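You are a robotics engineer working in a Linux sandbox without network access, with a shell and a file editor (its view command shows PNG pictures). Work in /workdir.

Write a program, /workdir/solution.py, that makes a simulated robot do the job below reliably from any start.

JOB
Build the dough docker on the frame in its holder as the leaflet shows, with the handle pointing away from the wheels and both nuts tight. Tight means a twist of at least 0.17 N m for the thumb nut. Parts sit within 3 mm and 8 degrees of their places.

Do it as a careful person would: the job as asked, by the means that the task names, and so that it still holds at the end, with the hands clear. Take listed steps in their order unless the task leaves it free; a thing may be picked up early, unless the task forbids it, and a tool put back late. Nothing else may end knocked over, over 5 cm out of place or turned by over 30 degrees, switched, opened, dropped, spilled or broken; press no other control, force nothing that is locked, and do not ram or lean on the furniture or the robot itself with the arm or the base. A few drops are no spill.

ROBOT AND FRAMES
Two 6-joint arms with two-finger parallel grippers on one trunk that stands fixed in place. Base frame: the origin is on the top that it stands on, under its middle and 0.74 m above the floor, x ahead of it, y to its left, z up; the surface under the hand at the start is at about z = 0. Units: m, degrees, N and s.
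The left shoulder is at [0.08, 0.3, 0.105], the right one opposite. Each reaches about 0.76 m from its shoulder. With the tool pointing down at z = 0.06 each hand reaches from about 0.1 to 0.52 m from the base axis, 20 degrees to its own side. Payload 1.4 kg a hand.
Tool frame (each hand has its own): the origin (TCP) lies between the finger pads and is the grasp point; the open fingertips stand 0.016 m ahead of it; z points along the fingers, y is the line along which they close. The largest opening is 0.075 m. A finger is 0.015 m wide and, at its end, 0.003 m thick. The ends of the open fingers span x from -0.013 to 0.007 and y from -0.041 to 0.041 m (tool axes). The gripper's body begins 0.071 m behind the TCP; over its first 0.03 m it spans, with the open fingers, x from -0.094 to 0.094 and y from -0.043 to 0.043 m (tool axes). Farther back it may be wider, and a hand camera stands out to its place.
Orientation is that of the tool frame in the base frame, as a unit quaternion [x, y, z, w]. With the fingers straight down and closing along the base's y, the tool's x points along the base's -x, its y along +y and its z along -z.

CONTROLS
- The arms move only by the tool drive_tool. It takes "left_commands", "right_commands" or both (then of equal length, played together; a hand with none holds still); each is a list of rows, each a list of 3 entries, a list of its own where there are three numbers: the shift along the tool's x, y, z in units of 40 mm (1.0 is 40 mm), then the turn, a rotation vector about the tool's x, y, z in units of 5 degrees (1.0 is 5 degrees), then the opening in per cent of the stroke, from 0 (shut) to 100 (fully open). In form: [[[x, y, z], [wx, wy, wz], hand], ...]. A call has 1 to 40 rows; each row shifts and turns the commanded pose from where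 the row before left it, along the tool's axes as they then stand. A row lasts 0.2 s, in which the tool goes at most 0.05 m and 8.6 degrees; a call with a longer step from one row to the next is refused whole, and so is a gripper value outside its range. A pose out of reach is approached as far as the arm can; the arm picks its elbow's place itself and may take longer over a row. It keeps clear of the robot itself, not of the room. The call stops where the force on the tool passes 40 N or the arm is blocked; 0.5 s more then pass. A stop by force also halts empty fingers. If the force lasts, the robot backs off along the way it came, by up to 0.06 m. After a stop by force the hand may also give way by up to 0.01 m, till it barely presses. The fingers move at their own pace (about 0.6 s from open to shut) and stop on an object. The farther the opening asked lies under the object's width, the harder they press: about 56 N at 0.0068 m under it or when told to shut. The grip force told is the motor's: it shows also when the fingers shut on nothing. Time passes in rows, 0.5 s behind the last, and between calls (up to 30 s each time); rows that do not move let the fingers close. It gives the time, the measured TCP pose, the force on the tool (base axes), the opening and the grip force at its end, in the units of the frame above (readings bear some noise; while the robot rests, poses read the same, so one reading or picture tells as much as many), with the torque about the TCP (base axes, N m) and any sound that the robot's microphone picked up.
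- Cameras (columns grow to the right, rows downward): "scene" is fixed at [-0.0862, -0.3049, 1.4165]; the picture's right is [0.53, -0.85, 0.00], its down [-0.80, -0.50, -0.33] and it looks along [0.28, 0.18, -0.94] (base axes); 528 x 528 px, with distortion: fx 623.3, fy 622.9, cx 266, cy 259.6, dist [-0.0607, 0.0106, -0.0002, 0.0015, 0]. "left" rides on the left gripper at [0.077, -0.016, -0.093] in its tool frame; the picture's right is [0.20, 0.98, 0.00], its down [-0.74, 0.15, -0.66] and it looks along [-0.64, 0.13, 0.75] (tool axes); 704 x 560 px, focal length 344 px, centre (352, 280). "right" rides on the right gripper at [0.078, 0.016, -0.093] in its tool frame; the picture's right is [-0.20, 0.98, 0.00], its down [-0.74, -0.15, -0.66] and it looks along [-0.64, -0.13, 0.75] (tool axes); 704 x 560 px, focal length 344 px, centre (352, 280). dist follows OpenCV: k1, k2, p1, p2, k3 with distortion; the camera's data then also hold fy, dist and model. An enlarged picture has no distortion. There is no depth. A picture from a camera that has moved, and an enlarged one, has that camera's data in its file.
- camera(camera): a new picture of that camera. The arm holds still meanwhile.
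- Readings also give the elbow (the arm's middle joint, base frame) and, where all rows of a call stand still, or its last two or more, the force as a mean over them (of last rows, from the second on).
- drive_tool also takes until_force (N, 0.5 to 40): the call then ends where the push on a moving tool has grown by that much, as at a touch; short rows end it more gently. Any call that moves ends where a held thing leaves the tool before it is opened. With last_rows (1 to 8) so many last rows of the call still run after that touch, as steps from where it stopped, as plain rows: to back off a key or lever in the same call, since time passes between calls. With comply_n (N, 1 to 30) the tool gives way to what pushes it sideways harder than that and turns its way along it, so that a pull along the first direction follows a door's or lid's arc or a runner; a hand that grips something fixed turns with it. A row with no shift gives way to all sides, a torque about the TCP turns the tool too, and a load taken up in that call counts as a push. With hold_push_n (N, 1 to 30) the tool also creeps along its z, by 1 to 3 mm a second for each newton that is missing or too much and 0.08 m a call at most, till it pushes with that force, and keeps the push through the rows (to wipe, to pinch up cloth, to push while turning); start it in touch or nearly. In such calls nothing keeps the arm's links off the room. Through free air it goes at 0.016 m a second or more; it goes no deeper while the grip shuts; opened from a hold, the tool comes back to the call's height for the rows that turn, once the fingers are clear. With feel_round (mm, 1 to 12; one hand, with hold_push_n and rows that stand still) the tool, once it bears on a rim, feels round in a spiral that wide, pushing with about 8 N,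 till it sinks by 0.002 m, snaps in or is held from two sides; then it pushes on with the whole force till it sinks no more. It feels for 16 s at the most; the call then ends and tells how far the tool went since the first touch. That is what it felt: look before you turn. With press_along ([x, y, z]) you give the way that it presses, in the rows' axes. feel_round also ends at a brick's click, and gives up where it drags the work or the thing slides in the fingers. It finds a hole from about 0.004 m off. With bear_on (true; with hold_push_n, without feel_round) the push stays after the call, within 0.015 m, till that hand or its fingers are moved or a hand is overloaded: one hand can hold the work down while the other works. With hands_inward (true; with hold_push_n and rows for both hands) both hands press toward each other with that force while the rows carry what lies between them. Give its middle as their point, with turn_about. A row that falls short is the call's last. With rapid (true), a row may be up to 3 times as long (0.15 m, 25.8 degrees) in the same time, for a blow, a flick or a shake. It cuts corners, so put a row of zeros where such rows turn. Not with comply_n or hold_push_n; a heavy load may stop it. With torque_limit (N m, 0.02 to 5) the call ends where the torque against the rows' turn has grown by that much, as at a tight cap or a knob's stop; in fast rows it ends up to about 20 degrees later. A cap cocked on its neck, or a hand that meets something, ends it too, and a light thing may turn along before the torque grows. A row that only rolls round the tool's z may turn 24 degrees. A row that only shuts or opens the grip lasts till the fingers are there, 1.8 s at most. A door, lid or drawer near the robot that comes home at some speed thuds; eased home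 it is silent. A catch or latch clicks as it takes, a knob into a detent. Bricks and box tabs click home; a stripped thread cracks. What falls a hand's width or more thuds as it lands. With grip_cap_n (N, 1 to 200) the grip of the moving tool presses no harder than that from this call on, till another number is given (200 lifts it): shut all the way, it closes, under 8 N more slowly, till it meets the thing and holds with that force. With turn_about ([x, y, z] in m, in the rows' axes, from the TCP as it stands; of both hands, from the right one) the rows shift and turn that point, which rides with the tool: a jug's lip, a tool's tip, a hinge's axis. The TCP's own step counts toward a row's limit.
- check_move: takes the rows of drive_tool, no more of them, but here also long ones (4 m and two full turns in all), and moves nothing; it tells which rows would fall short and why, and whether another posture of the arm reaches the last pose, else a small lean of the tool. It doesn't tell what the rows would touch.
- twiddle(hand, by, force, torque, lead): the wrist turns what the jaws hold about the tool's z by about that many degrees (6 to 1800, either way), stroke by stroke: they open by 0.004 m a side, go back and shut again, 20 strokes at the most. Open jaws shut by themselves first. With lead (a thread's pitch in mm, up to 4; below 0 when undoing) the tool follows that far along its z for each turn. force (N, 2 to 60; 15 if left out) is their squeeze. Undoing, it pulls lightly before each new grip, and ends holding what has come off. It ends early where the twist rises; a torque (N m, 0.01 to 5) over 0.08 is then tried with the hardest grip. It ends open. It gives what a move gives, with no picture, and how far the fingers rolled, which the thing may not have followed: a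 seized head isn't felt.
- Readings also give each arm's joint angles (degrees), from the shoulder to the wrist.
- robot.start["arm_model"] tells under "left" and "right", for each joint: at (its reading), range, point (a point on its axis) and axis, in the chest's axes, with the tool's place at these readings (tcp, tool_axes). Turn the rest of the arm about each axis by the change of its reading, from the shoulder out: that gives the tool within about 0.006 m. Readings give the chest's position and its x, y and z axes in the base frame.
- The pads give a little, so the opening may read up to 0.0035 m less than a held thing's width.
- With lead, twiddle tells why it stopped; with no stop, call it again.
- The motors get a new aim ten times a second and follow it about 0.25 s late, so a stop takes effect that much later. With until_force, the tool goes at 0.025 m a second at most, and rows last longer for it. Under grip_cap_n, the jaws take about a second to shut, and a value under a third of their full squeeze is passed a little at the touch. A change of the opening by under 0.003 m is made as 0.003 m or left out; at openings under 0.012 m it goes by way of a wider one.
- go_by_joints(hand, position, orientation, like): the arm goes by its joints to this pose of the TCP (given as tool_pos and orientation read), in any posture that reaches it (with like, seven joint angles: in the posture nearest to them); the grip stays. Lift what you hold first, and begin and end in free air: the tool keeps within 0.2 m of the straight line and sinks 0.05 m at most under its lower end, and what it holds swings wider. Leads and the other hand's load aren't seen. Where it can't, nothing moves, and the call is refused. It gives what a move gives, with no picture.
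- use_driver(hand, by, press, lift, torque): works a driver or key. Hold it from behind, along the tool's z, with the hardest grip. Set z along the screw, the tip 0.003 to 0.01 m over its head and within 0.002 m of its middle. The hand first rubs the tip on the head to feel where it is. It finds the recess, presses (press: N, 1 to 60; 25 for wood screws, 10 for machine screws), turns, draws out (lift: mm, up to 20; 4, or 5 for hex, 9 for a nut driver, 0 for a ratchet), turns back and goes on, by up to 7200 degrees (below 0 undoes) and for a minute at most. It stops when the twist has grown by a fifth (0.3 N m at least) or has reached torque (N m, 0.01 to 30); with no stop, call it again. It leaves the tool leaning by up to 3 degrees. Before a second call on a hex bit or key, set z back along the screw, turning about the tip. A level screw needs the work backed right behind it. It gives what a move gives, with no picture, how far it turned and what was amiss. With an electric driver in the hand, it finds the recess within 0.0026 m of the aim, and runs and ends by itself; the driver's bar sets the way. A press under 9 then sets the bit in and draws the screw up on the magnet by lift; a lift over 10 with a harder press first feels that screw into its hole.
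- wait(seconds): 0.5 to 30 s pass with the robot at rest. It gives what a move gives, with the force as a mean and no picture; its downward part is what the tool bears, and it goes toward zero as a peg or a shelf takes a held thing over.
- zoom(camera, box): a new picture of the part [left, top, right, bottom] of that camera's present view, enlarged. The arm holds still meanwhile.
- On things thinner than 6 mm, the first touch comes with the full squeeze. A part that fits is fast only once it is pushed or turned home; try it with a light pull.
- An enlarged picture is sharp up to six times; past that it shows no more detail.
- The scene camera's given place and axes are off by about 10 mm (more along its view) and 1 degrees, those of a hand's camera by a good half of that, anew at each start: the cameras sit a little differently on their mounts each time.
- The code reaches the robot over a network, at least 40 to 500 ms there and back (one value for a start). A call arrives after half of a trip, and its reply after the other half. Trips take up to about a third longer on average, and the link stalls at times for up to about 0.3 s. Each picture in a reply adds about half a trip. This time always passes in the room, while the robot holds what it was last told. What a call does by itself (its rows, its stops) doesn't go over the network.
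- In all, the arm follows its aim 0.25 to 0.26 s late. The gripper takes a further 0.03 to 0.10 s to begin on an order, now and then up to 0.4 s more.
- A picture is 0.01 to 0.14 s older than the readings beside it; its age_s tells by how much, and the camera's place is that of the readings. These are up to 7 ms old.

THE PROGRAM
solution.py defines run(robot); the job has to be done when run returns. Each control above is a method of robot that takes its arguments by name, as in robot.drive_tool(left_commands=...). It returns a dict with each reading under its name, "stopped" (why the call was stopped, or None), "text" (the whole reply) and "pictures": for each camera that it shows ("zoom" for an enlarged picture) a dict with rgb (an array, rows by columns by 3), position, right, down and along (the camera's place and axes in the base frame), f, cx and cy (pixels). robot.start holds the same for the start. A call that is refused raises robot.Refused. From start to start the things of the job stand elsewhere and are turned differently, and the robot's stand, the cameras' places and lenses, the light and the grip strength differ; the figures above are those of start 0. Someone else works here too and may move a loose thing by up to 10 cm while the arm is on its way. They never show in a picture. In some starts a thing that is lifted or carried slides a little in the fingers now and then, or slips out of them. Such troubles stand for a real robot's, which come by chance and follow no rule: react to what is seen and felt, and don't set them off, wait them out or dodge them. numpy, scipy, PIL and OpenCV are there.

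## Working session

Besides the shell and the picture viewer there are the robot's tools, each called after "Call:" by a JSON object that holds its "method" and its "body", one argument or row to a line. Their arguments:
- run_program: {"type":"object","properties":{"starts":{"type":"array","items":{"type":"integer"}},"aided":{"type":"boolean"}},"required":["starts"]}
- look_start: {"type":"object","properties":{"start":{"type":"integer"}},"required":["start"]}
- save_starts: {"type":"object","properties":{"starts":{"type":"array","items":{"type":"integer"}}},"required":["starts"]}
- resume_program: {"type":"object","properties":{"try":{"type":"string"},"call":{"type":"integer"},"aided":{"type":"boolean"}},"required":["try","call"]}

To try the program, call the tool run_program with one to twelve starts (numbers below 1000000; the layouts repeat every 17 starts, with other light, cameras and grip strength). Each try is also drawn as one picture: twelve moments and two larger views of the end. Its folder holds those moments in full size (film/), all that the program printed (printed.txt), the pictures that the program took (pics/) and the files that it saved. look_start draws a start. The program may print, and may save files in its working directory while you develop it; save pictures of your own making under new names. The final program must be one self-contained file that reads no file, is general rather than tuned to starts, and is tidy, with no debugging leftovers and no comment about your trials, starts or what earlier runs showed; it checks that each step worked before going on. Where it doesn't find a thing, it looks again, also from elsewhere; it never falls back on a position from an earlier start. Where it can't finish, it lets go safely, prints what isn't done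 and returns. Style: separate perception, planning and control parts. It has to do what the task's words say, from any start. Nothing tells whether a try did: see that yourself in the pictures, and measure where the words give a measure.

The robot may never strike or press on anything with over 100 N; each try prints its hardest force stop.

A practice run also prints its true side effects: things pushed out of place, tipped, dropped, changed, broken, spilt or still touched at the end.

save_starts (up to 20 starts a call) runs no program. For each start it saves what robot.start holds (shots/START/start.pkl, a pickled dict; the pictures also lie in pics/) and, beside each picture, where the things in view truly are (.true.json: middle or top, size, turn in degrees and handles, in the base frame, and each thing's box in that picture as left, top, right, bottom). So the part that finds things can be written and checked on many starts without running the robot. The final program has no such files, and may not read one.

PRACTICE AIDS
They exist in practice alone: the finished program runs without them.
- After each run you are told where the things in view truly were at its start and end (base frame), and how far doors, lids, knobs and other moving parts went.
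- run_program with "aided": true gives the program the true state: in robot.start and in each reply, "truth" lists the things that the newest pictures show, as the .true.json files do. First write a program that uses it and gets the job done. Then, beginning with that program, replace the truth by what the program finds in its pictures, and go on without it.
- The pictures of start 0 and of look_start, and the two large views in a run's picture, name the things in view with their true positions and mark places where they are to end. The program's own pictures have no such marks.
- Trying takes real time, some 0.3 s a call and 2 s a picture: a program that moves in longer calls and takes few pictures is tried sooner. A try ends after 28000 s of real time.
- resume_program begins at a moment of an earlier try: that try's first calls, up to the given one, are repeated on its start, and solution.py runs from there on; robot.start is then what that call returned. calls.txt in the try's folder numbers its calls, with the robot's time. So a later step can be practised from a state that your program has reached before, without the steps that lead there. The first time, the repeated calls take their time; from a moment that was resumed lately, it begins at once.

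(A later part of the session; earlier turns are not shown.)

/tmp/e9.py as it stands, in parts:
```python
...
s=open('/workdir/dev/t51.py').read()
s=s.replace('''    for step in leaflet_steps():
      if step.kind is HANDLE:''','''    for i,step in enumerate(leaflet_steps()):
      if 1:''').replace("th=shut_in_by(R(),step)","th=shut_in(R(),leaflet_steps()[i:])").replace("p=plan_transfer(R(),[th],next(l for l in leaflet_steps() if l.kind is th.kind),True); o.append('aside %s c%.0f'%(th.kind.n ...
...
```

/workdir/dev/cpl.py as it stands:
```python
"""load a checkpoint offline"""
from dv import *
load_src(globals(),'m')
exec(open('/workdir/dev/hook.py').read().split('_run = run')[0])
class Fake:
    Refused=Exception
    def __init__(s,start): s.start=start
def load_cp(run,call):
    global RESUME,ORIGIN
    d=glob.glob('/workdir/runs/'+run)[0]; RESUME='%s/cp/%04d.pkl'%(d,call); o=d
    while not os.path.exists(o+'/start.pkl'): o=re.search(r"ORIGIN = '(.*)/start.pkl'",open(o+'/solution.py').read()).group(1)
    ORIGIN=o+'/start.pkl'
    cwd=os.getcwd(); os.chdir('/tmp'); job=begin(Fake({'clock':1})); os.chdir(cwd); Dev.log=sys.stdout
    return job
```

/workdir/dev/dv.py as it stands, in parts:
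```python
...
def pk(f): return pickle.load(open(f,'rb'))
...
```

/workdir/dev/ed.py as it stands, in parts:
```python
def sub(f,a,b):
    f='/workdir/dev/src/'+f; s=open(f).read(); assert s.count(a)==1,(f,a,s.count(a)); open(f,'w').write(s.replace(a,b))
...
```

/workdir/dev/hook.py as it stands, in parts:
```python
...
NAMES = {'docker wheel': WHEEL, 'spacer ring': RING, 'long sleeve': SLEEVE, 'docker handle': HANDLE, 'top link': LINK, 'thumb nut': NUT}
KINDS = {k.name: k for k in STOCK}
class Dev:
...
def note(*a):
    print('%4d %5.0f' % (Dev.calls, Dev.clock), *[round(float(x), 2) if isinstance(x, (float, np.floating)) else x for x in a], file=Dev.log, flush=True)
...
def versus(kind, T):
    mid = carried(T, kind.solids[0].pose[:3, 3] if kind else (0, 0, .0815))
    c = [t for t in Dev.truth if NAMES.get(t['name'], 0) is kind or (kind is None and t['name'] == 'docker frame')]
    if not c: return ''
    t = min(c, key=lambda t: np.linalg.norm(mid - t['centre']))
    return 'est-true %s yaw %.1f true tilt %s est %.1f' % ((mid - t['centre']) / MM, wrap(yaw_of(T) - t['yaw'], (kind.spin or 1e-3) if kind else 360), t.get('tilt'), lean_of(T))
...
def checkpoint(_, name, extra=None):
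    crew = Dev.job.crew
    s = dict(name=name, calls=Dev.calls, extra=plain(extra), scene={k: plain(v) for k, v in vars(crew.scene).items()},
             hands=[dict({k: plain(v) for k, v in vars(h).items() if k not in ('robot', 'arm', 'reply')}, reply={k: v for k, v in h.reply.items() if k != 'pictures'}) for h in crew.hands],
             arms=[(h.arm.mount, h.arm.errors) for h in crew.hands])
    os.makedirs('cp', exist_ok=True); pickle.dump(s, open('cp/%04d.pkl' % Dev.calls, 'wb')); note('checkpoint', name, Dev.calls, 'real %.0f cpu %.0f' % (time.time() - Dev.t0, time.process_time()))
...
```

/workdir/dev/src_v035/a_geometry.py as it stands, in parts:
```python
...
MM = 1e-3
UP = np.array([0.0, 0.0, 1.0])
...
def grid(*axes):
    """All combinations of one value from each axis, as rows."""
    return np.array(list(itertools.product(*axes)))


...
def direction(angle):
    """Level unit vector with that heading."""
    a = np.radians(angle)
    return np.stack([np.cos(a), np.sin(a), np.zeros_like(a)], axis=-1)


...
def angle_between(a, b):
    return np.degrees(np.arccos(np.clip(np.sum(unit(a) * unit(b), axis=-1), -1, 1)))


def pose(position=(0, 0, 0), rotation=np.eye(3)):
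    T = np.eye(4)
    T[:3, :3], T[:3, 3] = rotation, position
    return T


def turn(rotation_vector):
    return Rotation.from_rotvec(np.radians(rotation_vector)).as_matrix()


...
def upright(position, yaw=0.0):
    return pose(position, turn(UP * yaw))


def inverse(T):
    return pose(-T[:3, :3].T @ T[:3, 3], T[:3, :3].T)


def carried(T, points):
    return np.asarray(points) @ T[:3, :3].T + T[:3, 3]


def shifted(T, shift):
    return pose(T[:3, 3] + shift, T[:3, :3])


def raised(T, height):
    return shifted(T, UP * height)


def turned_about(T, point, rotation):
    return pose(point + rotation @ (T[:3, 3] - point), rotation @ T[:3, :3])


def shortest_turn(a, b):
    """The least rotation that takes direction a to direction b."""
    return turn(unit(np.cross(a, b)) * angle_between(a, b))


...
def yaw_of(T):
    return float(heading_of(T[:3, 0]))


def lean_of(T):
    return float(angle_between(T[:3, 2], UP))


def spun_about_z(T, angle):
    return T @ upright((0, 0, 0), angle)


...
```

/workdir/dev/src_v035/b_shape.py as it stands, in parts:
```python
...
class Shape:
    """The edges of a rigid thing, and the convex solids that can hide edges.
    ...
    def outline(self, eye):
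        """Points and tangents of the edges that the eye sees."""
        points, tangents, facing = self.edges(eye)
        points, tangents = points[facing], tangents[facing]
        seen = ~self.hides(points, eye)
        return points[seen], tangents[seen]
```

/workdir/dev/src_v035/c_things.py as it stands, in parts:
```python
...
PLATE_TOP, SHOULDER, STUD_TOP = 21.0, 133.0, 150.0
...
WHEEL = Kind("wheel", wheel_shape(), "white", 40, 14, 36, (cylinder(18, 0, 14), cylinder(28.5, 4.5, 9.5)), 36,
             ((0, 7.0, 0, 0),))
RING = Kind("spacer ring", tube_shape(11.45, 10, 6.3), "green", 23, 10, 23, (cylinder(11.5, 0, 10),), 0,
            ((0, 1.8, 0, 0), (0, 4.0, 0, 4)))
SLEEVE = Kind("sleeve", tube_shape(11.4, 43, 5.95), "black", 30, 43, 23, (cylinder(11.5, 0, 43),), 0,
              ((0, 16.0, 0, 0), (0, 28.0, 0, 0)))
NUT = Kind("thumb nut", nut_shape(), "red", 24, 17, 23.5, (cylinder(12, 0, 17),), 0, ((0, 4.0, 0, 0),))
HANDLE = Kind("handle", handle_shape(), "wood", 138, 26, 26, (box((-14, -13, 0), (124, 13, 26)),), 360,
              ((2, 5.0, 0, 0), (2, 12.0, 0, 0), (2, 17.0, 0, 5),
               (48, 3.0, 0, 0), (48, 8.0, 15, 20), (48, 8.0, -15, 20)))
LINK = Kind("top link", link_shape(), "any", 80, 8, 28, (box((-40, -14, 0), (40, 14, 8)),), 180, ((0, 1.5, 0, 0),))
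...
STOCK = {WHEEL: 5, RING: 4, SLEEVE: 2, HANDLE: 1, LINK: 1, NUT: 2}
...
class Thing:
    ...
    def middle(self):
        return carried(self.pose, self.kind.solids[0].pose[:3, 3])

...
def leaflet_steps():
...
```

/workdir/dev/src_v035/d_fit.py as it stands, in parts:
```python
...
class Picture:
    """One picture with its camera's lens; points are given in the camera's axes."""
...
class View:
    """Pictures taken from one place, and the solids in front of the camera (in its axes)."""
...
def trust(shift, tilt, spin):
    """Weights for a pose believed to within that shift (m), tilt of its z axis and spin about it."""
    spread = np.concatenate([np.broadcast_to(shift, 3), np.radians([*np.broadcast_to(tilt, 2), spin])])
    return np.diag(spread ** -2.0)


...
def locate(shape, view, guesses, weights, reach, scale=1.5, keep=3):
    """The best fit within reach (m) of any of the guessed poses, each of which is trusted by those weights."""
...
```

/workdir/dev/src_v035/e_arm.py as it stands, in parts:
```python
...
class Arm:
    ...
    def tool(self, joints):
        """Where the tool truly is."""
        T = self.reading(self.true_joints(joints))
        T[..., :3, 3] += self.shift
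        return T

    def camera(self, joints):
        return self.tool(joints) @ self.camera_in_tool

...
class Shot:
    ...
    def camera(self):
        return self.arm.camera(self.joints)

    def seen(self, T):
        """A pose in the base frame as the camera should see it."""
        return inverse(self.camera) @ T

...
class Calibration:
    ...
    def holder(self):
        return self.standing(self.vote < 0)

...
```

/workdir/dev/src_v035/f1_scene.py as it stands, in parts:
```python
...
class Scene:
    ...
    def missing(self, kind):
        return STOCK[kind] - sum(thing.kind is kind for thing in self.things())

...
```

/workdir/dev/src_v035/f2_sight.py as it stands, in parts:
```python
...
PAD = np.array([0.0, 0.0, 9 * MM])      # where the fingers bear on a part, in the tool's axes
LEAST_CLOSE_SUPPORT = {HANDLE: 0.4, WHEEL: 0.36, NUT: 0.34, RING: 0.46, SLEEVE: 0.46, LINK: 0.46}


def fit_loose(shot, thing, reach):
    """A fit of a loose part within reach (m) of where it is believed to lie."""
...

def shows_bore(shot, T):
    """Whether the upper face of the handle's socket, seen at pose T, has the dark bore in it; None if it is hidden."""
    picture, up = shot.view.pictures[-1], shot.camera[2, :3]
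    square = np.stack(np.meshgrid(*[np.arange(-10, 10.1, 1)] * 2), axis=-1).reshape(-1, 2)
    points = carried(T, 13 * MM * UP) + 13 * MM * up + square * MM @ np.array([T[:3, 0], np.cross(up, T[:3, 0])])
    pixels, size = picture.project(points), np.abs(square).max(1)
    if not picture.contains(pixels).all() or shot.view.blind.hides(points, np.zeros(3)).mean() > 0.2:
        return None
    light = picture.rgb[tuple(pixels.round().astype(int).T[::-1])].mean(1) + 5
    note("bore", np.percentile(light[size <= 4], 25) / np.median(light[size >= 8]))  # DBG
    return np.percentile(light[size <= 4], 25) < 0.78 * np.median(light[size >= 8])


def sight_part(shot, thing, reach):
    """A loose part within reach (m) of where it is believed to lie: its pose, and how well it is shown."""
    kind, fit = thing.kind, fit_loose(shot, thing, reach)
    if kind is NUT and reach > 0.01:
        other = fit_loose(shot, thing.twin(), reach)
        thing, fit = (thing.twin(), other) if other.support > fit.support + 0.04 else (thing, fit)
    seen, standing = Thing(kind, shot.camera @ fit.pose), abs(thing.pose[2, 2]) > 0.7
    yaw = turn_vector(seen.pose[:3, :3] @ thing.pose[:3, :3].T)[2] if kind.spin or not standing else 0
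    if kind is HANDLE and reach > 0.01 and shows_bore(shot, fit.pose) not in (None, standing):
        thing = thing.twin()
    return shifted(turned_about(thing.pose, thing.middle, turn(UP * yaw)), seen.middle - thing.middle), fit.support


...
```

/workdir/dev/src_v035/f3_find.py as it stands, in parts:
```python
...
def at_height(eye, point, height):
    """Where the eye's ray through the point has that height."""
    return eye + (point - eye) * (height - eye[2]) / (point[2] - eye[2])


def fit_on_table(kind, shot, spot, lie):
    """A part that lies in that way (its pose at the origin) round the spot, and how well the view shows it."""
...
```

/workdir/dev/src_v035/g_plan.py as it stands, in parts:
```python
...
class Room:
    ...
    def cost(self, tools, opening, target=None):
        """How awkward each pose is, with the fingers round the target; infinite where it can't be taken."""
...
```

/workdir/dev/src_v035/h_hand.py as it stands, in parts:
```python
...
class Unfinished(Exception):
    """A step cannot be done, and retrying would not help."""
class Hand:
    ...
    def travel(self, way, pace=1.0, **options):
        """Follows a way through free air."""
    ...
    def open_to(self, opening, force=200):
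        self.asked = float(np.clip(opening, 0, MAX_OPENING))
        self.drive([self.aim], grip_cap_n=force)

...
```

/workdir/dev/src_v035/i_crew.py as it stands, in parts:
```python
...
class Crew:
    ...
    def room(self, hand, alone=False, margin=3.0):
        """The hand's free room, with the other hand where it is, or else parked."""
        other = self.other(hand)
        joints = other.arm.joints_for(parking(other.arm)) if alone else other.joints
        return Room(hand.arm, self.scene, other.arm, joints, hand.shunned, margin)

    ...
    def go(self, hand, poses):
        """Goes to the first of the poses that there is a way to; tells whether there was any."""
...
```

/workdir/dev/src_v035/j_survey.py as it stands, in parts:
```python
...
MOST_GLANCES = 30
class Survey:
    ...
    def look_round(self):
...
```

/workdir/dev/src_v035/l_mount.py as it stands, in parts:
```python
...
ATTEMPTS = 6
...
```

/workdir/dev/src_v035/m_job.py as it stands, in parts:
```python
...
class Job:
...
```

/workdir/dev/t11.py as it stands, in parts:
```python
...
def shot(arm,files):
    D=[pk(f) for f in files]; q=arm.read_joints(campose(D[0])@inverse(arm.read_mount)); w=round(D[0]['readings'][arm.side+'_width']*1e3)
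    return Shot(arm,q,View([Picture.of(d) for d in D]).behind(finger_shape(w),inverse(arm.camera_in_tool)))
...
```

```bash
cd /workdir/dev; cat src/f3_find.py; sed -n '1,47p;88,200p' src/j_survey.py
```

```text
# =============================================================================
# Perception: finding things on the table
# =============================================================================
MAP_STEP, MAP_HEIGHT, MAP_RANGE = 4 * MM, 12 * MM, 0.56
MAP_POINTS = np.stack(np.meshgrid(np.arange(0, 0.85, MAP_STEP), np.arange(-0.7, 0.7, MAP_STEP), MAP_HEIGHT),
                      axis=-1)[:, :, 0]
LEAST_SUPPORT = {HANDLE: 0.58, WHEEL: 0.45, NUT: 0.45, RING: 0.45, SLEEVE: 0.5, LINK: 0.66}


class TableMap:
    """A wide view laid flat on the table, and how strongly each tint shows there."""

    def __init__(self, shot, cover, surface=MAP_POINTS):
        self.shot, self.surface, picture, camera = shot, surface, shot.view.pictures[-1], shot.camera
        points = carried(inverse(camera), surface)
        pixels = picture.project(points)
        self.range = np.linalg.norm(points, axis=-1).astype(np.float32)
        seen = picture.contains(pixels) & (self.range < MAP_RANGE)
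        seen[seen] = ~shot.view.blind.hides(points[seen], np.zeros(3))
        seen[seen] = ~cover.hides(surface[seen], camera[:3, 3])
        self.seen = cv2.erode(seen.astype(np.uint8), np.ones((3, 3), np.uint8)) > 0
        smooth = cv2.GaussianBlur(picture.rgb, (0, 0), 1.2)
        colours = cv2.remap(smooth, pixels.astype(np.float32), None, cv2.INTER_LINEAR)
        grey = np.median(colours[seen], axis=0) if seen.any() else np.full(3, 128)
        colours[~self.seen] = grey
        red, green, blue = np.moveaxis(np.log((colours + 10.0) / (grey + 10.0)), -1, 0)
        light = np.log((colours[..., 1] + 10.0) / (cv2.medianBlur(colours[..., 1].copy(), 25) + 10.0))
        plain = np.maximum(np.abs(red - green), np.abs(green - blue)) < 0.22
        tints = {"white": light * plain / 0.35, "black": -light * plain / 0.7,
                 "green": (green - np.maximum(red, blue)) / 0.35,
                 "red": (red - green - 1.5 * np.abs(green - blue)) / 0.6,
                 "wood": np.minimum(2.5 * (red - green), green - blue - 0.3 * (red - green)) / 0.25}
        self.tints = {name: np.clip(1.25 * tint - 0.25, 0, 1).astype(np.float16) for name, tint in tints.items()}
        self.tints["any"] = np.max(list(self.tints.values()), axis=0)

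    def spots(self, tint, size):
        """Places where a patch of about that size (mm) has the tint, and how promising each is."""
        image, blur = self.tints[tint].astype(np.float32), 0.3 * size * MM / MAP_STEP
        patch = cv2.GaussianBlur(image, (0, 0), blur) - cv2.GaussianBlur(image, (0, 0), 4 * blur)
        peaks = (patch >= cv2.dilate(patch, np.ones((7, 7), np.uint8))) & (patch > 0.1) & self.seen
        return [(strength / (far + 0.15), self.shot, point)
                for strength, far, point in zip(patch[peaks], self.range[peaks], self.surface[peaks])]


def at_height(eye, point, height):
    """Where the eye's ray through the point has that height."""
    return eye + (point - eye) * (height - eye[2]) / (point[2] - eye[2])


def fit_on_table(kind, shot, spot, lie):
    """A part that lies in that way (its pose at the origin) round the spot, and how well the view shows it."""
    eye, middle = shot.camera[:3, 3], kind.solids[0].pose[:3, 3]
    lie = raised(lie, spot[2] - MAP_HEIGHT)
    height = carried(lie, middle)[2]
    period = kind.spin if lean_of(lie) < 45 or lean_of(lie) > 135 else 360
    guesses = []
    for yaw in np.arange(0, period or 1, min(period / 4, 12) or 1):
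        T = upright((0, 0, 0), yaw) @ lie
        guesses.append(shot.seen(shifted(T, at_height(eye, spot, height) - carried(T, middle))))
    fit = locate(kind.shape, shot.view.wide(), guesses, trust(12 * MM, 2, 6), (8 + 0.25 * kind.length) * MM, scale=0.8)
    T = shot.camera @ fit.pose
    whole = len(kind.shape.outline(inverse(fit.pose)[:3, 3])[0])
    found = at_height(eye, carried(T, middle), height)
    T = upright((0, 0, 0), heading_of((T[:3, :3] @ lie[:3, :3].T)[:, 0])) @ lie
    return Thing(kind, shifted(T, found - carried(T, middle))), fit.support * min(1, fit.count / (0.8 * whole))


def lies_of(kind, fallen):
    """The ways in which a part may lie on the table, as its poses at the origin."""
    lies = [pose(UP * REST_HEIGHT * MM)] if kind is LINK else []
    if fallen or not lies:
        lies.append(np.eye(4))
    if fallen and kind not in (WHEEL, LINK):
        lies.append(pose(UP * kind.width / 2 * MM, turn([90, 0, 0])))
    if fallen and kind is NUT:
        lies.append(pose(UP * kind.height * MM, turn([180, 0, 0])))
    return lies


def candidates(maps, scene, kind):
    """Spots that may be a part of that kind and are not yet accounted for, the most promising first."""
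    tried = []
    for _, shot, spot in sorted((spot for table in maps for spot in table.spots(kind.tint, min(kind.length, 60))),
                                key=lambda spot: -spot[0]):
        if scene.is_free(spot, 6 * MM) and sum(np.linalg.norm(spot - other) < 0.025 for other in tried) < 3:
            tried.append(spot)
            yield shot, spot


def find_parts(maps, scene, fallen):
    """Adds to the scene those of the missing parts that the maps show, the best shown first."""
    spots = {kind: candidates(maps, scene, kind) for kind in STOCK}
    for _, (kind, least) in itertools.product(range(3), LEAST_SUPPORT.items()):
        batch = itertools.islice(spots[kind], 12 + 5 * scene.missing(kind) if scene.missing(kind) else 0)
        found = [fit_on_table(kind, shot, spot, lie) for shot, spot in batch for lie in lies_of(kind, fallen)]
        for thing, support in sorted(found, key=lambda find: -find[1]):
            doubt = 0.04 * sum(np.linalg.norm(miss - thing.middle) < 0.02 for miss in scene.misses) ** 2
            if support > least + doubt and scene.missing(kind) and scene.has_room_for(thing):
                note("found", kind.name, round(support, 2), thing.middle[:2] / MM, round(lean_of(thing.pose)), versus(kind, thing.pose))  # DBG
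                scene.loose.append(thing)
                if kind is LINK and scene.rest is None:
                    scene.rest = upright(thing.pose[:3, 3] * (1, 1, 0), yaw_of(thing.pose))


def either_way(view, T):
    """The frame in its holder near that pose, the better way round, and its lead in evidence over the other."""
    worse, better = sorted((refine(FRAME_IN_HOLDER, view, start, start, trust(0.03, 5, 8))
                            for start in (T, spun_about_z(T, 180))), key=lambda fit: fit.evidence)
    return better, better.evidence - worse.evidence


def find_holder(maps):
    """The frame in its holder, at a patch of wood between the hands, from cameras that may be some degrees off."""
    spots = [spot for table in maps for spot in table.spots("wood", 100) if abs(spot[2][1]) < BOTH_REACH + 0.05]
    found = []
    for _, shot, spot in sorted(spots, key=lambda spot: -spot[0])[:8]:
        eye, guesses = shot.camera[:3, 3], []
        for x, y in itertools.product((-4, 0, 4), repeat=2):
            camera = turned_about(shot.camera, eye, turn([x, y, 0]))
            middle = at_height(eye, carried(camera @ inverse(shot.camera), spot), MAP_HEIGHT)
            guesses += [inverse(camera) @ upright(middle * (1, 1, 0), yaw) for yaw in range(0, 180, 15)]
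        view = shot.view.wide()
        rough = locate(FRAME_IN_HOLDER, view, guesses, trust(0.03, 5, 8), 0.04, scale=0.4, keep=5)
        fit, _ = either_way(view, rough.pose)
        note("holder", round(fit.support, 2), fit.count, versus(None, shot.camera @ fit.pose))  # DBG
        if fit.support > 0.6 and fit.count > 150:
            seen = shot.camera @ fit.pose
            found.append((fit.evidence, upright(seen[:3, 3] * (1, 1, 0), yaw_of(seen))))
    return max(found, key=lambda find: find[0])[1] if found else None


def sight_holder(shot, holder, roughly):
    """The frame in its holder from close by; roughly tells that the camera may still be some degrees off."""
    if roughly:
        pivot = shot.arm.tool(shot.joints)[:3, 3]
        guesses = [shot.seen(turned_about(holder, pivot, turn([x, y, 0])))
                   for x, y in itertools.product(range(-6, 7, 3), repeat=2)]
        fit = locate(FRAME_IN_HOLDER, shot.view.wide(), guesses, trust(0.03, 5, 5), 0.03, scale=0.7, keep=5)
    else:
        fit = locate(FRAME_IN_HOLDER, shot.view, [shot.seen(holder)], trust(0.01, 2, 2), 0.008, scale=0.8, keep=2)
    return either_way(shot.view, fit.pose)


def find_leaflet(shots):
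    """The leaflet's pose: the middle of its lower edge, with x pointing away. It is lighter than what lies round it."""
    lean = np.radians(LEAFLET_LEAN)
    slope, side = np.array([np.sin(lean), 0, np.cos(lean)]), np.array([0.0, 1.0, 0.0])
    border = [(side * y, slope) for y in np.linspace(-0.47, 0.47, 14) * LEAFLET_WIDTH]
    border += [(side * end * LEAFLET_WIDTH / 2 + slope * up, -end * side)
               for end in (-1, 1) for up in np.linspace(0.05, 0.7, 8) * LEAFLET_LENGTH]
    border, inward = np.moveaxis(np.array(border), 1, 0)
    lights = []
    for shot in shots:
        picture = shot.view.pictures[-1].reduced(2)
        paper = cv2.morphologyEx(picture.rgb[..., 1], cv2.MORPH_CLOSE, np.ones((5, 5), np.uint8))
        light = np.log(paper + np.float32(10))
        rays = picture.rays(np.moveaxis(np.indices(light.shape)[::-1, ::4, ::4], 0, -1))
        hidden = shot.view.blind.hides(rays.reshape(-1, 3), np.zeros(3)).reshape(rays.shape[:2]).astype(np.uint8)
        light[cv2.resize(cv2.dilate(hidden, np.ones((3, 3), np.uint8)), light.shape[::-1]) > 0] = np.nan
        lights.append((inverse(shot.camera), picture, light))

    def score(places, margin):
        local = np.vstack([border + margin * inward, border - margin * inward]) * MM
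        points = local @ spun(2, -np.radians(places[:, 2])) + (places * (1, 1, 0))[:, None]
        total = np.zeros(len(places))
        for camera, picture, light in lights:
            pixels = picture.project(carried(camera, points)).astype(np.float32)
            inside, outside = np.split(cv2.remap(light, pixels, None, cv2.INTER_NEAREST, borderValue=np.nan), 2, axis=1)
            total += np.nansum(np.clip(inside - outside, -0.3, 0.3), axis=1)
        return total

    places = grid(np.arange(0.3, 0.8, 0.025), np.arange(-0.45, 0.46, 0.03), range(-72, 73, 8))
    step, around = np.array([0.025, 0.03, 8]), grid(*[(-1, 0, 1)] * 3)
    for margin in (22, 14, 9, 6):
        scores = np.concatenate([score(batch, margin) for batch in np.array_split(places, 12)])
        best = places[np.argsort(-scores)[:12]]
        step /= 2
        places = np.unique((best[:, None] + step * around).reshape(-1, 3), axis=0)
    return upright(best[0] * (1, 1, 0), best[0, 2]) if scores.max() > 6 else None


# =============================================================================
# Control: looking round
# =============================================================================
# Poses of the left hand (x, y, z, heading, tilt) that see its half of the table; the right hand mirrors them.
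ROUND_OF_VIEWS = ((0.40, 0.33, 0.17, 3, 20), (0.30, 0.33, 0.17, 5, 5), (0.17, 0.12, 0.15, -65, 0),
                  (0.27, 0.15, 0.17, -35, 5), (0.27, 0.30, 0.15, -95, 0), (0.24, 0.45, 0.15, -55, 0))
# Poses that see the frame from close by: distance short of it, height, heading from the arm's own, tilt.
CALIBRATION_VIEWS = ((0.12, 0.19, 0, 20), (0.07, 0.195, 0, 35), (0.02, 0.195, 45, 45), (0.02, 0.195, -45, 45),
                     (0.04, 0.2, 0, 55))
SPARE_VIEWS = ((0.14, 0.18, 30, 25), (0.14, 0.18, -30, 25), (0.17, 0.15, 0, 35))
MOST_GLANCES = 30


class Survey:
    """Finds the cameras, the frame, the errors of the arms and the parts."""

    def __init__(self, crew):
        self.crew, self.scene = crew, crew.scene
        self.calibration = Calibration([hand.arm for hand in crew.hands])
        self.shots = []

    def maps(self):
        cover = self.scene.cover()
        return [TableMap(shot, cover) for shot in self.shots]

    def look_round(self):
        for hand in self.crew.hands:
            self.find_camera(hand)
        for hand in self.crew.hands:
            self.shots += [hand.look() for _ in self.tour(hand)]
        self.find_frame()
        for hand in self.crew.hands:
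            self.crew.park(self.crew.other(hand))
            self.calibrate(hand)
        self.scene.leaflet = find_leaflet(self.shots)
        maps, self.shots = self.maps(), []
        find_parts(maps, self.scene, fallen=False)
        self.search(maps)

    def tour(self, hand):
        """Pauses where the hand is, and then at each pose of its round that it can get to."""
        yield
        side = hand.arm.outward
        for x, y, z, heading, tilt in ROUND_OF_VIEWS:
            if self.crew.go(hand, [tool_pose((x, y * side, z), heading * side, tilt)]):
                yield

                self.calibration.add(shot, fit, lead)
                self.scene.holder = self.scene.frame = self.calibration.holder
        note("errors", hand.arm.errors, self.calibration.place)  # DBG
        if not self.calibration.count(hand.arm):
            raise Unfinished(f"the {hand.side} camera does not make out the frame")

    def glances(self, odds, maps=()):
        """New views of the table, each of where, by those odds, a thing that the maps miss is likeliest to be."""
        rooms, cover, surface, taken = self.crew.rooms(), self.scene.cover(), self.scene.on_top(MAP_POINTS), []
        for _ in range(MOST_GLANCES):
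            odds = odds * np.maximum(np.prod([1 - table.seen * clearness(table.range) for table in maps], axis=0), 0.06)
            views = [(share / (1 + distance(hand.tool, T)), hand, T) for hand, room in zip(self.crew.hands, rooms)
                     for share, T in overlooks(room, odds) if not any(np.allclose(T, before) for before in taken)]
            _, hand, T = max(views, key=lambda view: view[0])
            taken.append(T)
            self.crew.park(self.crew.other(hand))
            hand.asked = 0
            maps = [TableMap(hand.look(), cover, surface)] if self.crew.go(hand, [T]) else []
            note("glance", hand.side, T[:3, 3], ht(T), len(maps))  # DBG
            [draw(table.shot, [], "glance") for table in maps]  # DBG
            yield from maps

    def search(self, maps=()):
        """Looks for the parts that are missing, till none is or all the table has been seen."""
        near, self.scene.lost_near = self.scene.lost_near, None
        glances = self.glances(likely_places(self.crew.rooms(), near), maps)
        while any(self.scene.missing(kind) for kind in STOCK) and (table := next(glances, None)):
            find_parts([table], self.scene, fallen=not maps)

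    def inspect(self):
        """Checks that the finished docker stands upright in its holder."""
        middle = carried(self.scene.frame, UP * 0.09)
        for hand in self.crew.hands:
            self.crew.park(self.crew.other(hand))
            hand.asked = MAX_OPENING
            poses = lookouts(self.crew.room(hand), middle + 0.06 * UP, yaw_of(self.scene.frame))
            if self.crew.go(hand, poses[:6]):
                shot, docker = hand.look(middle, 1.5), self.scene.assembly()
                fit = locate(docker, shot.view, [shot.seen(self.scene.frame)], trust(3 * MM, 2, 2), 10 * MM)
                note("inspect", fit.support, fit.count, lean_of(shot.camera @ fit.pose))  # DBG
                draw(shot, [(self.scene.assembly(), fit.pose)], "inspect")  # DBG
                if fit.support > 0.3 and lean_of(shot.camera @ fit.pose) < 6:
                    return
        raise Unfinished("the docker is not seen to stand upright in its holder")
```

```bash
cd /workdir/dev; cat src/f1_scene.py; cat x22.py; cat x21.py; cat src/i_crew.py
```

```text
# =============================================================================
# Perception: what is known of the table
# =============================================================================
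BOTH_REACH = 0.2          # how far to either side both hands can work on the same thing


class Scene:
    def __init__(self):
        self.holder = self.frame = self.leaflet = self.rest = None
        self.loose, self.mounted = [], []
        self.lost_near = None     # where a part was last known to be, till it is looked for
        self.misses = []          # places where a part was expected and a close look showed none

    def things(self):
        return self.loose + self.mounted

    @contextmanager
    def including(self, *things):
        """For a while, these things also stand in the way."""
        self.loose += things
        try:
            yield
        finally:
            self.loose = [thing for thing in self.loose if thing not in things]

    def missing(self, kind):
        return STOCK[kind] - sum(thing.kind is kind for thing in self.things())

    def is_free(self, point, margin):
        return all(thing.gap_to(point) > margin for thing in self.loose)

    def has_room_for(self, thing):
        """Whether a part can lie there without running through another, or through the frame."""
        posts = [carried(self.frame, (x * MM, 0, (PLATE_TOP + 4) * MM)) for x in (ROUND_POST, SQUARE_POST)]
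        return (all(other.gap_to(thing.middle) > (10 if other in self.loose else 3) * MM for other in self.things())
                and thing.gap_to(np.array(posts)).min() > 0)

    def assembly(self):
        """The edge model of the frame with all that is on it, less the spikes, for the wheels may have spun."""
        shape = Shape().add(FRAME).add(HOLDER, edges=False)
        for thing in self.mounted:
            shape.add(HUB if thing.kind is WHEEL else thing.kind.shape, inverse(self.frame) @ thing.pose)
        return shape

    def on_top(self, points):
        """Points over the table, of which those over the holder are raised by its height."""
        if self.holder is None:
            return points
        over = np.all(np.abs(carried(inverse(self.holder), points)[..., :2]) < np.array([65, 40]) * MM, axis=-1)
        return points + over[..., None] * PLATE_TOP * MM * UP

    def cover(self):
        """What stands on the table and is no loose part, as solids that hide the table."""
        shape = Shape()
        shape.drum(75, 0, 300)
        if self.leaflet is not None:
            height, depth, _ = LEAFLET_LENGTH * direction(LEAFLET_LEAN)
            corners = [(x, side * (LEAFLET_WIDTH / 2 + 8), z) for side in (-1, 1)
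                       for x, z in ((-12, 0), (depth, 0), (depth - 12, height))]
            shape.solid(carried(self.leaflet, np.array(corners) * MM) / MM)
        if self.holder is not None:
            shape.solid(carried(self.holder, box_corners((-68, -43, 0), (68, 43, PLATE_TOP)) * MM) / MM)
            shape.add(self.assembly(), self.frame, edges=False)
        return shape

    def furniture(self):
        """The leaflet with all behind it, and the wall along the table's right end."""
        solids = []
        if self.leaflet is not None:
            depth = LEAFLET_LENGTH * np.sin(np.radians(LEAFLET_LEAN))
            board = box((0, -LEAFLET_WIDTH / 2, 0), (120, LEAFLET_WIDTH / 2, LEAFLET_LENGTH))
            solids += [board.at(self.leaflet @ pose(rotation=turn([0, LEAFLET_LEAN, 0]))),
                       box((depth, -1500, 0), (depth + 500, 1500, 1000)).at(self.leaflet)]
        if self.holder is not None:
            rightward = spun_about_z(self.holder, 180 * (self.holder[1, 0] > 0))
            solids.append(box((TABLE_END + 55, -1500, 0), (1500, 1500, 1000)).at(rightward))
        return solids

    def fixtures(self):
        """The holder, the frame and the link's block; till the frame is found, all the room between the hands."""
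        if self.holder is None:
            return [box((330, -BOTH_REACH / MM, 0), (900, BOTH_REACH / MM, STUD_TOP))]
        solids = [box((-x, -y, 0), (x, y, z)).at(self.holder) for x, y, z in ((65, 40, PLATE_TOP), (86, 12, 7))]
        solids += [cylinder(radius, 0, top, x).at(self.frame) for x in (ROUND_POST, SQUARE_POST)
                   for radius, top in ((6, SHOULDER), (3, STUD_TOP))]
        if self.rest is not None:
            solids += [box((-x, -y, 0), (x, y, z)).at(self.rest) for x, y, z in ((29, 17, REST_HEIGHT), (50, 12, 6))]
        return solids


def experiment(job, state):
    crew = job.crew
    for x, y, h in ((52, 22, .05), (-5, -30, .03), (50, -15, .09), (10, 29, .06)):
        step = job.steps_left[0]
        hand, goal = job.picker.fetch(step)
        target = shifted(goal, carried(crew.scene.frame, np.array([x, y, 21]) * MM) + UP * h - goal[:3, 3])
        poses = [spun_about_z(target, a) @ inverse(hand.hold) for a in (0, 20, -20, 40, -40, 60, -60, 90, -90)]
        poses = [T for T in poses if np.isfinite(crew.room(hand).cost(T[None], 45)[0])]
        note('DROP', step, len(poses), crew.go(hand, poses))
        hand.open_to(step.kind.width + 12)
        job.do(step)
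    raise RuntimeError('experiment over')
def run(robot):
    crew=Crew(robot); hand=crew.hands[0]; arm=hand.arm; s=crew.scene; s.holder=s.frame=upright((.45,0,0),-90)
    for h in crew.hands: crew.park(h)
    for kind,r,az in [(WHEEL,68,52)]+[(k,r,az) for k in (RING,WHEEL) for r,az in ((58,-8),(62,-35),(75,-55),(90,-62),(90,62),(110,-75))]:
        th=Thing(kind,upright(np.append(arm.base[:2],0)+direction(float(az))*r*MM)); s.loose=[th]; hand.shunned.clear(); o=''
        for n in range(40):
            room=crew.room(hand,alone=True); picks,cost=pick_costs(room,th); k=cost.argmin()
            if np.isinf(cost[k]): break
            hand.asked=kind.width+FINGER_PLAY
            way=crew.way(hand,raised(picks[k],HOVER),[shifted(picks[k],x) for x in LEEWAY])
            if way is not None: o='OK %s cost %.0f'%(ht(picks[k]),cost[k]); break
            hand.shunned.append(picks[k])
        print(kind.name,r,az,n,o)
Dev.log=open('/dev/null','w')
# =============================================================================
# Control: both hands in the scene
# =============================================================================
class Crew:
    def __init__(self, robot):
        self.hands = [Hand(robot, side) for side in ("left", "right")]
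        self.scene = Scene()

    def other(self, hand):
        return self.hands[1 - self.hands.index(hand)]

    def hand_of(self, arm):
        return next(hand for hand in self.hands if hand.arm is arm)

    def room(self, hand, alone=False, margin=3.0):
        """The hand's free room, with the other hand where it is, or else parked."""
        other = self.other(hand)
        joints = other.arm.joints_for(parking(other.arm)) if alone else other.joints
        return Room(hand.arm, self.scene, other.arm, joints, hand.shunned, margin)

    def rooms(self, margin=3.0):
        return [self.room(hand, True, margin) for hand in self.hands]

    def way(self, hand, T, beyond=()):
        """A free way to that pose that the robot accepts, along with the poses beyond it; None if there is none."""
        load = part_balls(hand.held, hand.hold) if hand.held else None
        beyond = [hand.arm.joints_for(further) for further in beyond]
        if beyond and hand.arm.slack(np.array(beyond)).min() < -1:
            return None
        routes = self.room(hand).routes(hand.joints, hand.arm.joints_for(T), max(hand.opening, hand.asked), load)
        for way in itertools.islice(routes, 10):
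            on_the_way, at_the_end = hand.refusals(way, beyond)
            if at_the_end:
                break
            if not on_the_way:
                return way
        return None

    def go(self, hand, poses):
        """Goes to the first of the poses that there is a way to; tells whether there was any."""
        for T in poses:
            way = self.way(hand, T)
            if way is not None:
                hand.travel(way)
                return True
        return False

    def park(self, hand):
        T = parking(hand.arm)
        if distance(hand.tool, T) > 0.02 and not self.go(hand, [T]):
            hand.rise(0.04)
            if not self.go(hand, [T]):
                raise Setback(f"no free way for the {hand.side} arm to stand aside")
```

```bash
cd /workdir/dev; cat src/a_geometry.py | sed -n 1,140p | grep -n "^def \|^MM\|^UP" ; grep -n "ATTEMPTS" src/*.py | head -3; sed -n 1,75p src/l_mount.py; ls /workdir/runs/034_start*/dbg/*sight.pkl | wc -l; cat t54.py | head -30
```

```text
24:MM = 1e-3
25:UP = np.array([0.0, 0.0, 1.0])
28:def unit(v):
32:def grid(*axes):
37:def wrap(angle, period=360.0):
41:def direction(angle):
47:def heading_of(v):
51:def angle_between(a, b):
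55:def pose(position=(0, 0, 0), rotation=np.eye(3)):
61:def turn(rotation_vector):
65:def turn_vector(rotation):
69:def upright(position, yaw=0.0):
73:def inverse(T):
77:def carried(T, points):
81:def shifted(T, shift):
85:def raised(T, height):
89:def turned_about(T, point, rotation):
93:def shortest_turn(a, b):
98:def blend(A, B, share):
103:def distance(A, B):
107:def turn_between(A, B):
111:def yaw_of(T):
115:def lean_of(T):
119:def spun_about_z(T, angle):
123:def box_corners(low, high):
src/l_mount.py:15:ATTEMPTS = 6
src/l_mount.py:82:        for attempt in range(ATTEMPTS):
src/m_job.py:23:        for _ in range(ATTEMPTS):
# =============================================================================
# Control: putting a part on the frame; heights are of its underside, in mm over the frame's foot
# =============================================================================
SEAT_TOLERANCE = 2.0
MOST_ASTRAY = 14 * MM     # by how much a sighting of the studs may differ from the survey
NUT_SINKS = 3.0           # a nut slides that far onto its stud before the thread takes
NUT_PITCH = 1.0
NUT_CLEAR = 50.0          # the opening while the hand goes back
SNUG_TORQUE = 0.25        # N m; it ends the long strokes
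TIGHT_TWIST = 0.32        # N m beyond the arm's friction; well over the twist asked for
LEAST_TWIST = 0.22        # that will do where the pads slip under more
SHORT_STROKE = 35.0       # degrees, once the nut is snug
SMALL_STEP = 5.0          # degrees between readings of the twist
MOST_TURNS = 11
ATTEMPTS = 6


class Mounting:
    """Lines the held part up with its post, slides it down, lets it go and checks that it sits."""

    def __init__(self, crew, hand, step, goal):
        self.crew, self.scene, self.hand, self.step, self.kind = crew, crew.scene, hand, step, step.kind
        self.assembly = self.scene.assembly()
        self.seat = inverse(self.scene.frame) @ goal
        self.frame = self.scene.frame        # as this hand finds it in its present posture
        self.watcher = None
        self.level = STUD_TOP                # of the part, as last known

    def tool_at(self, height, spin=0.0, frame=None):
        """The tool's pose with the part at that height, plumb over or under the middle of the stud."""
        middle = (SHOULDER + STUD_TOP) / 2
        part = (self.frame if frame is None else frame) @ raised(self.seat, (middle - self.step.z) * MM)
        return spun_about_z(raised(part, (height - middle) * MM), spin) @ inverse(self.hand.hold)

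    def height(self, frame=None):
        part = (self.hand.tool @ self.hand.hold)[:3, 3]
        return carried(inverse(self.frame if frame is None else frame), part)[2] / MM

    def run(self):
        self.arrive()
        try:
            self.put_on()
            self.hand.held = None
        except Setback:
            if self.hand.holding or not self.has_dropped_on():
                self.withdraw()
                raise
        self.finish()
        self.scene.mounted.append(Thing(self.kind, self.scene.frame @ self.seat))
        self.withdraw()

    def arrive(self, offset=0.0):
        """Brings the hand over the stud; the offset (mm) tells how much lower than the part's underside it may hang."""
        self.crew.park(self.crew.other(self.hand))
        self.watcher, self.frame = None, self.scene.frame
        poses = np.array([self.tool_at(STUD_TOP + height - offset) for height in APPROACH])
        handy = np.isfinite(self.crew.room(self.hand, margin=1).cost(poses, self.hand.asked))
        if not self.crew.go(self.hand, poses[handy]):
            self.hand.shunned.append(poses[0])
            raise Setback("there is no way to the frame")

    def put_on(self):
        self.aim()
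        if self.kind is LINK:
            self.pass_edge(STUD_TOP, 7)
        else:
            self.frame = self.pass_edge(STUD_TOP, STUD_TOP - SHOULDER - 5)
            self.pass_edge(SHOULDER, 7)
        self.slide_down(self.lowest())
        self.hand.open_to(self.kind.width + RELEASE_PLAY)
        self.level = self.height_on_post()

    def aim(self):
        if self.kind in (HANDLE, LINK, NUT):
            self.call_watcher()
391
from surv import *
for d in sys.argv[1:]:
  try:
    job=first_round(d); sc=job.crew.scene; sc.leaflet=find_leaflet(job.survey.shots)
    maps=job.survey.maps(); f=true_frame(d)
    spots=sorted((s for t in maps for s in t.spots('wood',100) if abs(s[2][1])<.25),key=lambda s:-s[0])
    out=[]
    for st,shot,spot in spots[:7]:
        eye, guesses = shot.camera[:3, 3], []
        for x, y in itertools.product((-4, 0, 4), repeat=2):
            camera = turned_about(shot.camera, eye, turn([x, y, 0]))
            middle = at_height(eye, carried(camera @ inverse(shot.camera), spot), MAP_HEIGHT)
            guesses += [inverse(camera) @ upright(middle * (1, 1, 0), yaw) for yaw in range(0, 180, 15)]
        view = shot.view.wide()
        fit, _ = either_way(view, locate(FRAME_IN_HOLDER, view, guesses, trust(0.03, 5, 8), 0.04, scale=0.4, keep=5).pose)
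        T=shot.camera@fit.pose; e=np.linalg.norm(T[:2,3]-f['centre'][:2])/MM; y=abs(wrap(yaw_of(T)-f['yaw'],180))
        out.append('%.2f/%d%s'%(fit.support,fit.count,'*' if e<45 and y<12 else ''))
    print(d[-12:],' '.join(out),flush=True)
  except Exception as e: print(d[-12:],'ERR',repr(e)[:80])
```

```bash
cd /workdir/dev; export OMP_NUM_THREADS=1; nproc; cat > t61.py <<'E'
from cpl import *
from types import SimpleNamespace as NS
from multiprocessing import Pool
Dev.log=open('/dev/null','w')
draw=lambda *a:None
def shot_of(f):
    d=pk(f); sh=Shape(); sh.solids=d['blind']
    v=View([Picture(cv2.imdecode(p,1),fo,c) for p,fo,c in d['pics']],sh)
    return d,NS(view=v,camera=d['camera'],seen=lambda T:inverse(d['camera'])@T)
def leaning(shot,thing,reach):
    yaws = (-12, 0, 12) if thing.kind.spin or lean_of(thing.pose) > 45 else (0,)
    turns = [turn(lean * direction(way)) @ turn(UP * yaw) for lean in (12, 26) for way in np.arange(0.0, 360, 45) for yaw in yaws]
    guesses = [shot.seen(turned_about(thing.pose, thing.middle, R)) for R in turns]
    return locate(thing.kind.shape, shot.view, guesses, trust(8 * MM, 8, 8), reach, keep=6)
def one(a):
    f,name=a; kind=KINDS[name]; d,shot=shot_of(f); T=d['camera']@d['poses'][0]
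    if lean_of(T)>20: return None
    th=Thing(kind,upright(T[:3,3],yaw_of(T))); flat=fit_loose(shot,th,25*MM); t=time.process_time(); l=leaning(shot,th,25*MM)
    return name,flat.support,l.support,lean_of(shot.camera@l.pose),time.process_time()-t,f[-38:]
if __name__=='__main__':
    jobs=[]
    for r in sorted(glob.glob('/workdir/runs/034_start*')):
        prev=''
        for l in open(r+'/log.txt'):
            m=re.match(r'\s*(\d+)\s+\d+ sight (.*?) (\d\.\d+) ',l)
            if m and 'PLAN' in prev: jobs.append(('%s/dbg/%04d_sight.pkl'%(r,int(m[1])),m[2]))
            if m or 'PLAN' in l: prev=l
    res=[r for r in Pool(4).map(one,jobs) if r]
    for k in KINDS:
        a=np.array([r[1:5] for r in res if r[0]==k]); g=a[:,1]-a[:,0]
        print(k,len(a),'flat min %.2f med %.2f'%(a[:,0].min(),np.median(a[:,0])),'gain max %.2f med %.2f'%(g.max(),np.median(g)),'lean med %.1f max %.1f'%(np.median(a[:,2]),a[:,2].max()),'cpu %.1f'%a[:,3].mean())
    for r in res:
        if r[1]<.45 or r[2]-r[1]>.06: print(r[0],np.round(r[1:4],2).tolist(),r[5])
E
time python3 t61.py
```

```text
1multiprocessing.pool.RemoteTraceback: 
"""
Traceback (most recent call last):
  File "/workdir/dev/t61.py", line 18, in one
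    th=Thing(kind,upright(T[:3,3],yaw_of(T))); flat=fit_loose(shot,th,25*MM); t=time.process_time(); l=leaning(shot,th,25*MM)
                                                    ~~~~~~~~~^^^^^^^^^^^^^^^
  File "/workdir/dev/src/f2_sight.py", line 18, in fit_loose
    draw(shot, [(kind.shape, fit.pose)], "sight")  # DBG
    ~~~~^^^^^^^^^^^^^^^^^^^^^^^^^^^^^^^^^^^^^^^^^
  File "<string>", line 38, in draw
AttributeError: 'types.SimpleNamespace' object has no attribute 'arm'
"""

The above exception was the direct cause of the following exception:

Traceback (most recent call last):
  File "/workdir/dev/t61.py", line 28, in <module>
    res=[r for r in Pool(4).map(one,jobs) if r]
                    ~~~~~~~~~~~^^^^^^^^^^
AttributeError: 'types.SimpleNamespace' object has no attribute 'arm'

real	0m1.832s
user	0m2.600s
sys	0m0.435s
```

```bash
cd /workdir/dev; export OMP_NUM_THREADS=1; sed -i 's/^draw=lambda \*a:None/import cpl; cpl.draw=lambda *a:None/' t61.py; time python3 t61.py
```

```text
wheel 52 flat min 0.08 med 0.65 gain max 0.00 med 0.00 lean med 0.5 max 35.4 cpu 0.8
spacer ring 41 flat min 0.73 med 0.81 gain max 0.00 med 0.00 lean med 0.4 max 1.5 cpu 0.4
sleeve 20 flat min 0.63 med 0.81 gain max 0.00 med 0.00 lean med 0.4 max 1.1 cpu 0.3
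handle 17 flat min 0.62 med 0.69 gain max 0.14 med -0.00 lean med 1.6 max 20.4 cpu 0.7
top link 12 flat min 0.72 med 0.82 gain max 0.02 med 0.00 lean med 0.5 max 2.1 cpu 0.8
Traceback (most recent call last):
  File "/workdir/dev/t61.py", line 30, in <module>
    a=np.array([r[1:5] for r in res if r[0]==k]); g=a[:,1]-a[:,0]
                                                    ~^^^^^
IndexError: too many indices for array: array is 1-dimensional, but 2 were indexed

real	0m54.360s
user	1m44.167s
sys	0m2.702s
```

```bash
cd /workdir/dev; export OMP_NUM_THREADS=1; cat > e1.py <<'E'
from ed import *
sub('f2_sight.py','''def shows_bore(shot, T):''','''def sight_leaning(shot, thing, reach):
    """A part that may lean on something, and so lie otherwise than believed; and how well it is shown."""
    yaws = (-12, 0, 12) if thing.kind.spin or lean_of(thing.pose) > 45 else (0,)
    guesses = [shot.seen(turned_about(thing.pose, thing.middle, turn(lean * direction(way)) @ turn(UP * yaw)))
               for lean, way, yaw in grid((12, 26), np.arange(0.0, 360, 45), yaws)]
    fit = locate(thing.kind.shape, shot.view, guesses, trust(8 * MM, 8, 8), reach, keep=6)
    draw(shot, [(thing.kind.shape, fit.pose)], "lean")  # DBG
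    seen = Thing(thing.kind, shot.camera @ fit.pose)
    steepest = max(np.vstack([seen.pose[:3, :3].T, -seen.pose[:3, :3].T]), key=lambda axis: axis[2])
    if angle_between(steepest, UP) < LEAST_LEAN:
        seen.pose = turned_about(seen.pose, seen.middle, shortest_turn(steepest, UP))
    note("leaning", thing.kind.name, fit.support, fit.count, versus(thing.kind, seen.pose))  # DBG
    return seen, fit


def shows_bore(shot, T):''')
sub('f2_sight.py','''LINK: 0.46}
''','''LINK: 0.46}
PLAIN_SUPPORT = 0.58      # a part that is shown less well than this may be leaning
LEAST_LEAN = 4.0          # degrees; a part that seems to lean less lies level
''')
sub('f2_sight.py','''    seen, standing = Thing(kind, shot.camera @ fit.pose), abs''','''    if fit.support < PLAIN_SUPPORT and reach > 0.01:
        leaning, better = sight_leaning(shot, thing, reach)
        if better.support > max(0.5, fit.support + 0.12):
            return leaning.pose, better.support
    seen, standing = Thing(kind, shot.camera @ fit.pose), abs''')
sub('f3_find.py','''def lies_of(kind, fallen):''','''def fit_leaning(shot, thing):
    """A part that leans on something round where it seems to lie flat, and how well the view shows it."""
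    kind, eye = thing.kind, shot.camera[:3, 3]
    seen, fit = sight_leaning(shot, thing, (6 + 0.1 * kind.length) * MM)
    whole = len(kind.shape.outline(inverse(fit.pose)[:3, 3])[0])
    lowest = carried(seen.pose, kind.shape.outline(inverse(fit.pose)[:3, 3])[0])[:, 2].min()
    found = at_height(eye, seen.middle, seen.middle[2] - lowest + np.clip(lowest, 0, PLATE_TOP * MM))
    return Thing(kind, shifted(seen.pose, found - seen.middle)), fit.support * min(1, fit.count / (0.8 * whole))


def lies_of(kind, fallen):''')
sub('f3_find.py','''        found = [fit_on_table(kind, shot, spot, lie) for shot, spot in batch for lie in lies_of(kind, fallen)]
        for thing, support in sorted(found, key=lambda find: -find[1]):
''','''        found = [(*fit_on_table(kind, shot, spot, lie), shot) for shot, spot in batch for lie in lies_of(kind, fallen)]
        found.sort(key=lambda find: -find[1])
        if fallen and found and found[0][1] < least + 0.1:
            leaning = [(*fit_leaning(shot, thing), shot) for thing, support, shot in found[:3] if support > 0.25]
            found = sorted(found + [(thing, support - 0.06, shot) for thing, support, shot in leaning],
                           key=lambda find: -find[1])
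        for thing, support, _ in found:
''')
E
python3 e1.py; sed -n 28,55p src/a_geometry.py; grep -n "class Shot" -A22 src/*.py | cut -d- -f3-; cat > x_drop.py <<'E'

def true_of(kind, near=None):
    c = [t for t in Dev.truth if NAMES.get(t['name'], 0) is kind]
    return ' | '.join('%s y%.0f t%s' % ((np.array(t['centre']) * 1e3).round().astype(int), t['yaw'], t.get('tilt')) for t in c if near is None or np.linalg.norm((np.array(t['centre']) - near)[:2]) < .1)
def drill(job):
    global MOST_GLANCES
    crew, picker, scene = job.crew, job.picker, job.crew.scene
    job.survey.look_round(); MOST_GLANCES = 9
    rng = np.random.default_rng(int(abs(scene.holder[0, 3]) * 1e7))
    first = {k: next(s for s in leaflet_steps() if s.kind is k) for k in STOCK}
    others = [HANDLE, WHEEL, RING, SLEEVE, NUT]; rng.shuffle(others)
    def fetch(step):
        for _ in range(ATTEMPTS):
            try: return picker.fetch(step)
            except Setback as s: note('SETBACK', s)
        raise Unfinished('attempts')
    for n, kind in enumerate([LINK, LINK] + others):
        if time.time() - Dev.t0 > LIMIT: break
        step = first[kind]; checkpoint(job, 'drill')
        try:
            if n == 1 and scene.missing(LINK) == 0 and not picker.holder(): continue
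            hand, goal = fetch(step)
            if kind is LINK:
                spot = scene.rest @ upright(np.append(rng.uniform(-1, 1, 2) * (16, 13), 12 + rng.uniform(14, 30)) * MM, rng.uniform(-15, 15))
                crew.go(hand, [T for T in (spun_about_z(spot, a) @ inverse(hand.hold) for a in (0, 180)) if np.isfinite(crew.room(hand).cost(T[None], 45)[0])])
                hand.open_to(kind.width + 10)
            else:
                way = crew.way(hand, raised(goal, (STUD_TOP + 18 - step.z) * MM) @ inverse(hand.hold))
                pts = np.vstack([np.linspace(a, b, 12) for a, b in zip([hand.joints, *way], way)])
                k = int(len(pts) * rng.uniform(.1, 1)); hand.travel(pts[1:k + 1]); hand.open_to(kind.width + 10)
            at = hand.tool[:3, 3]; note('DROP', kind.name, at / MM, 'frame', carried(inverse(scene.frame), at) / MM); t0 = Dev.clock
            checkpoint(job, 'dropped')
            fetch(step); note('RESULT ok', kind.name, 'took %.0f' % (Dev.clock - t0))
        except (Unfinished, Setback) as e:
            note('RESULT FAIL', kind.name, e, true_of(kind)); print('FAIL', kind.name, e)
            scene.lost_near = None
            scene.loose += [Thing(kind, upright((1.5, 1.5, 0))) for _ in range(scene.missing(kind))]
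    print('drill over')
LIMIT = 1500
Job.build = drill
E
python3 build.py x_drop.py
```

```text
def unit(v):
    return v / np.maximum(np.linalg.norm(v, axis=-1, keepdims=True), 1e-12)


def grid(*axes):
    """All combinations of one value from each axis, as rows."""
    return np.array(list(itertools.product(*axes)))


def wrap(angle, period=360.0):
    return (angle + period / 2) % period - period / 2


def direction(angle):
    """Level unit vector with that heading."""
    a = np.radians(angle)
    return np.stack([np.cos(a), np.sin(a), np.zeros_like(a)], axis=-1)


def heading_of(v):
    return np.degrees(np.arctan2(v[..., 1], v[..., 0]))


def angle_between(a, b):
    return np.degrees(np.arccos(np.clip(np.sum(unit(a) * unit(b), axis=-1), -1, 1)))


def pose(position=(0, 0, 0), rotation=np.eye(3)):
src/e_arm.py:141:class Shot:
    """A view from a hand camera, with the readings that it was taken at."""
    arm: Arm
    joints: np.ndarray
    view: View

    @property
    def camera(self):
        return self.arm.camera(self.joints)

    def seen(self, T):
        """A pose in the base frame as the camera should see it."""
        return inverse(self.camera) @ T

    def doubt(self, seen, shift=0.7 * MM, twist=0.3):
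        """Covariance of such a pose, in its own axes, if the hand is off by that much."""
        lever = carried(inverse(self.arm.camera_in_tool @ seen), np.zeros(3))
        spread = np.eye(6)
        spread[:3, 3:] = -np.cross(lever, np.eye(3))
        return spread @ np.linalg.inv(trust(shift, twist, twist)) @ spread.T


# =============================================================================
2837 lines
```

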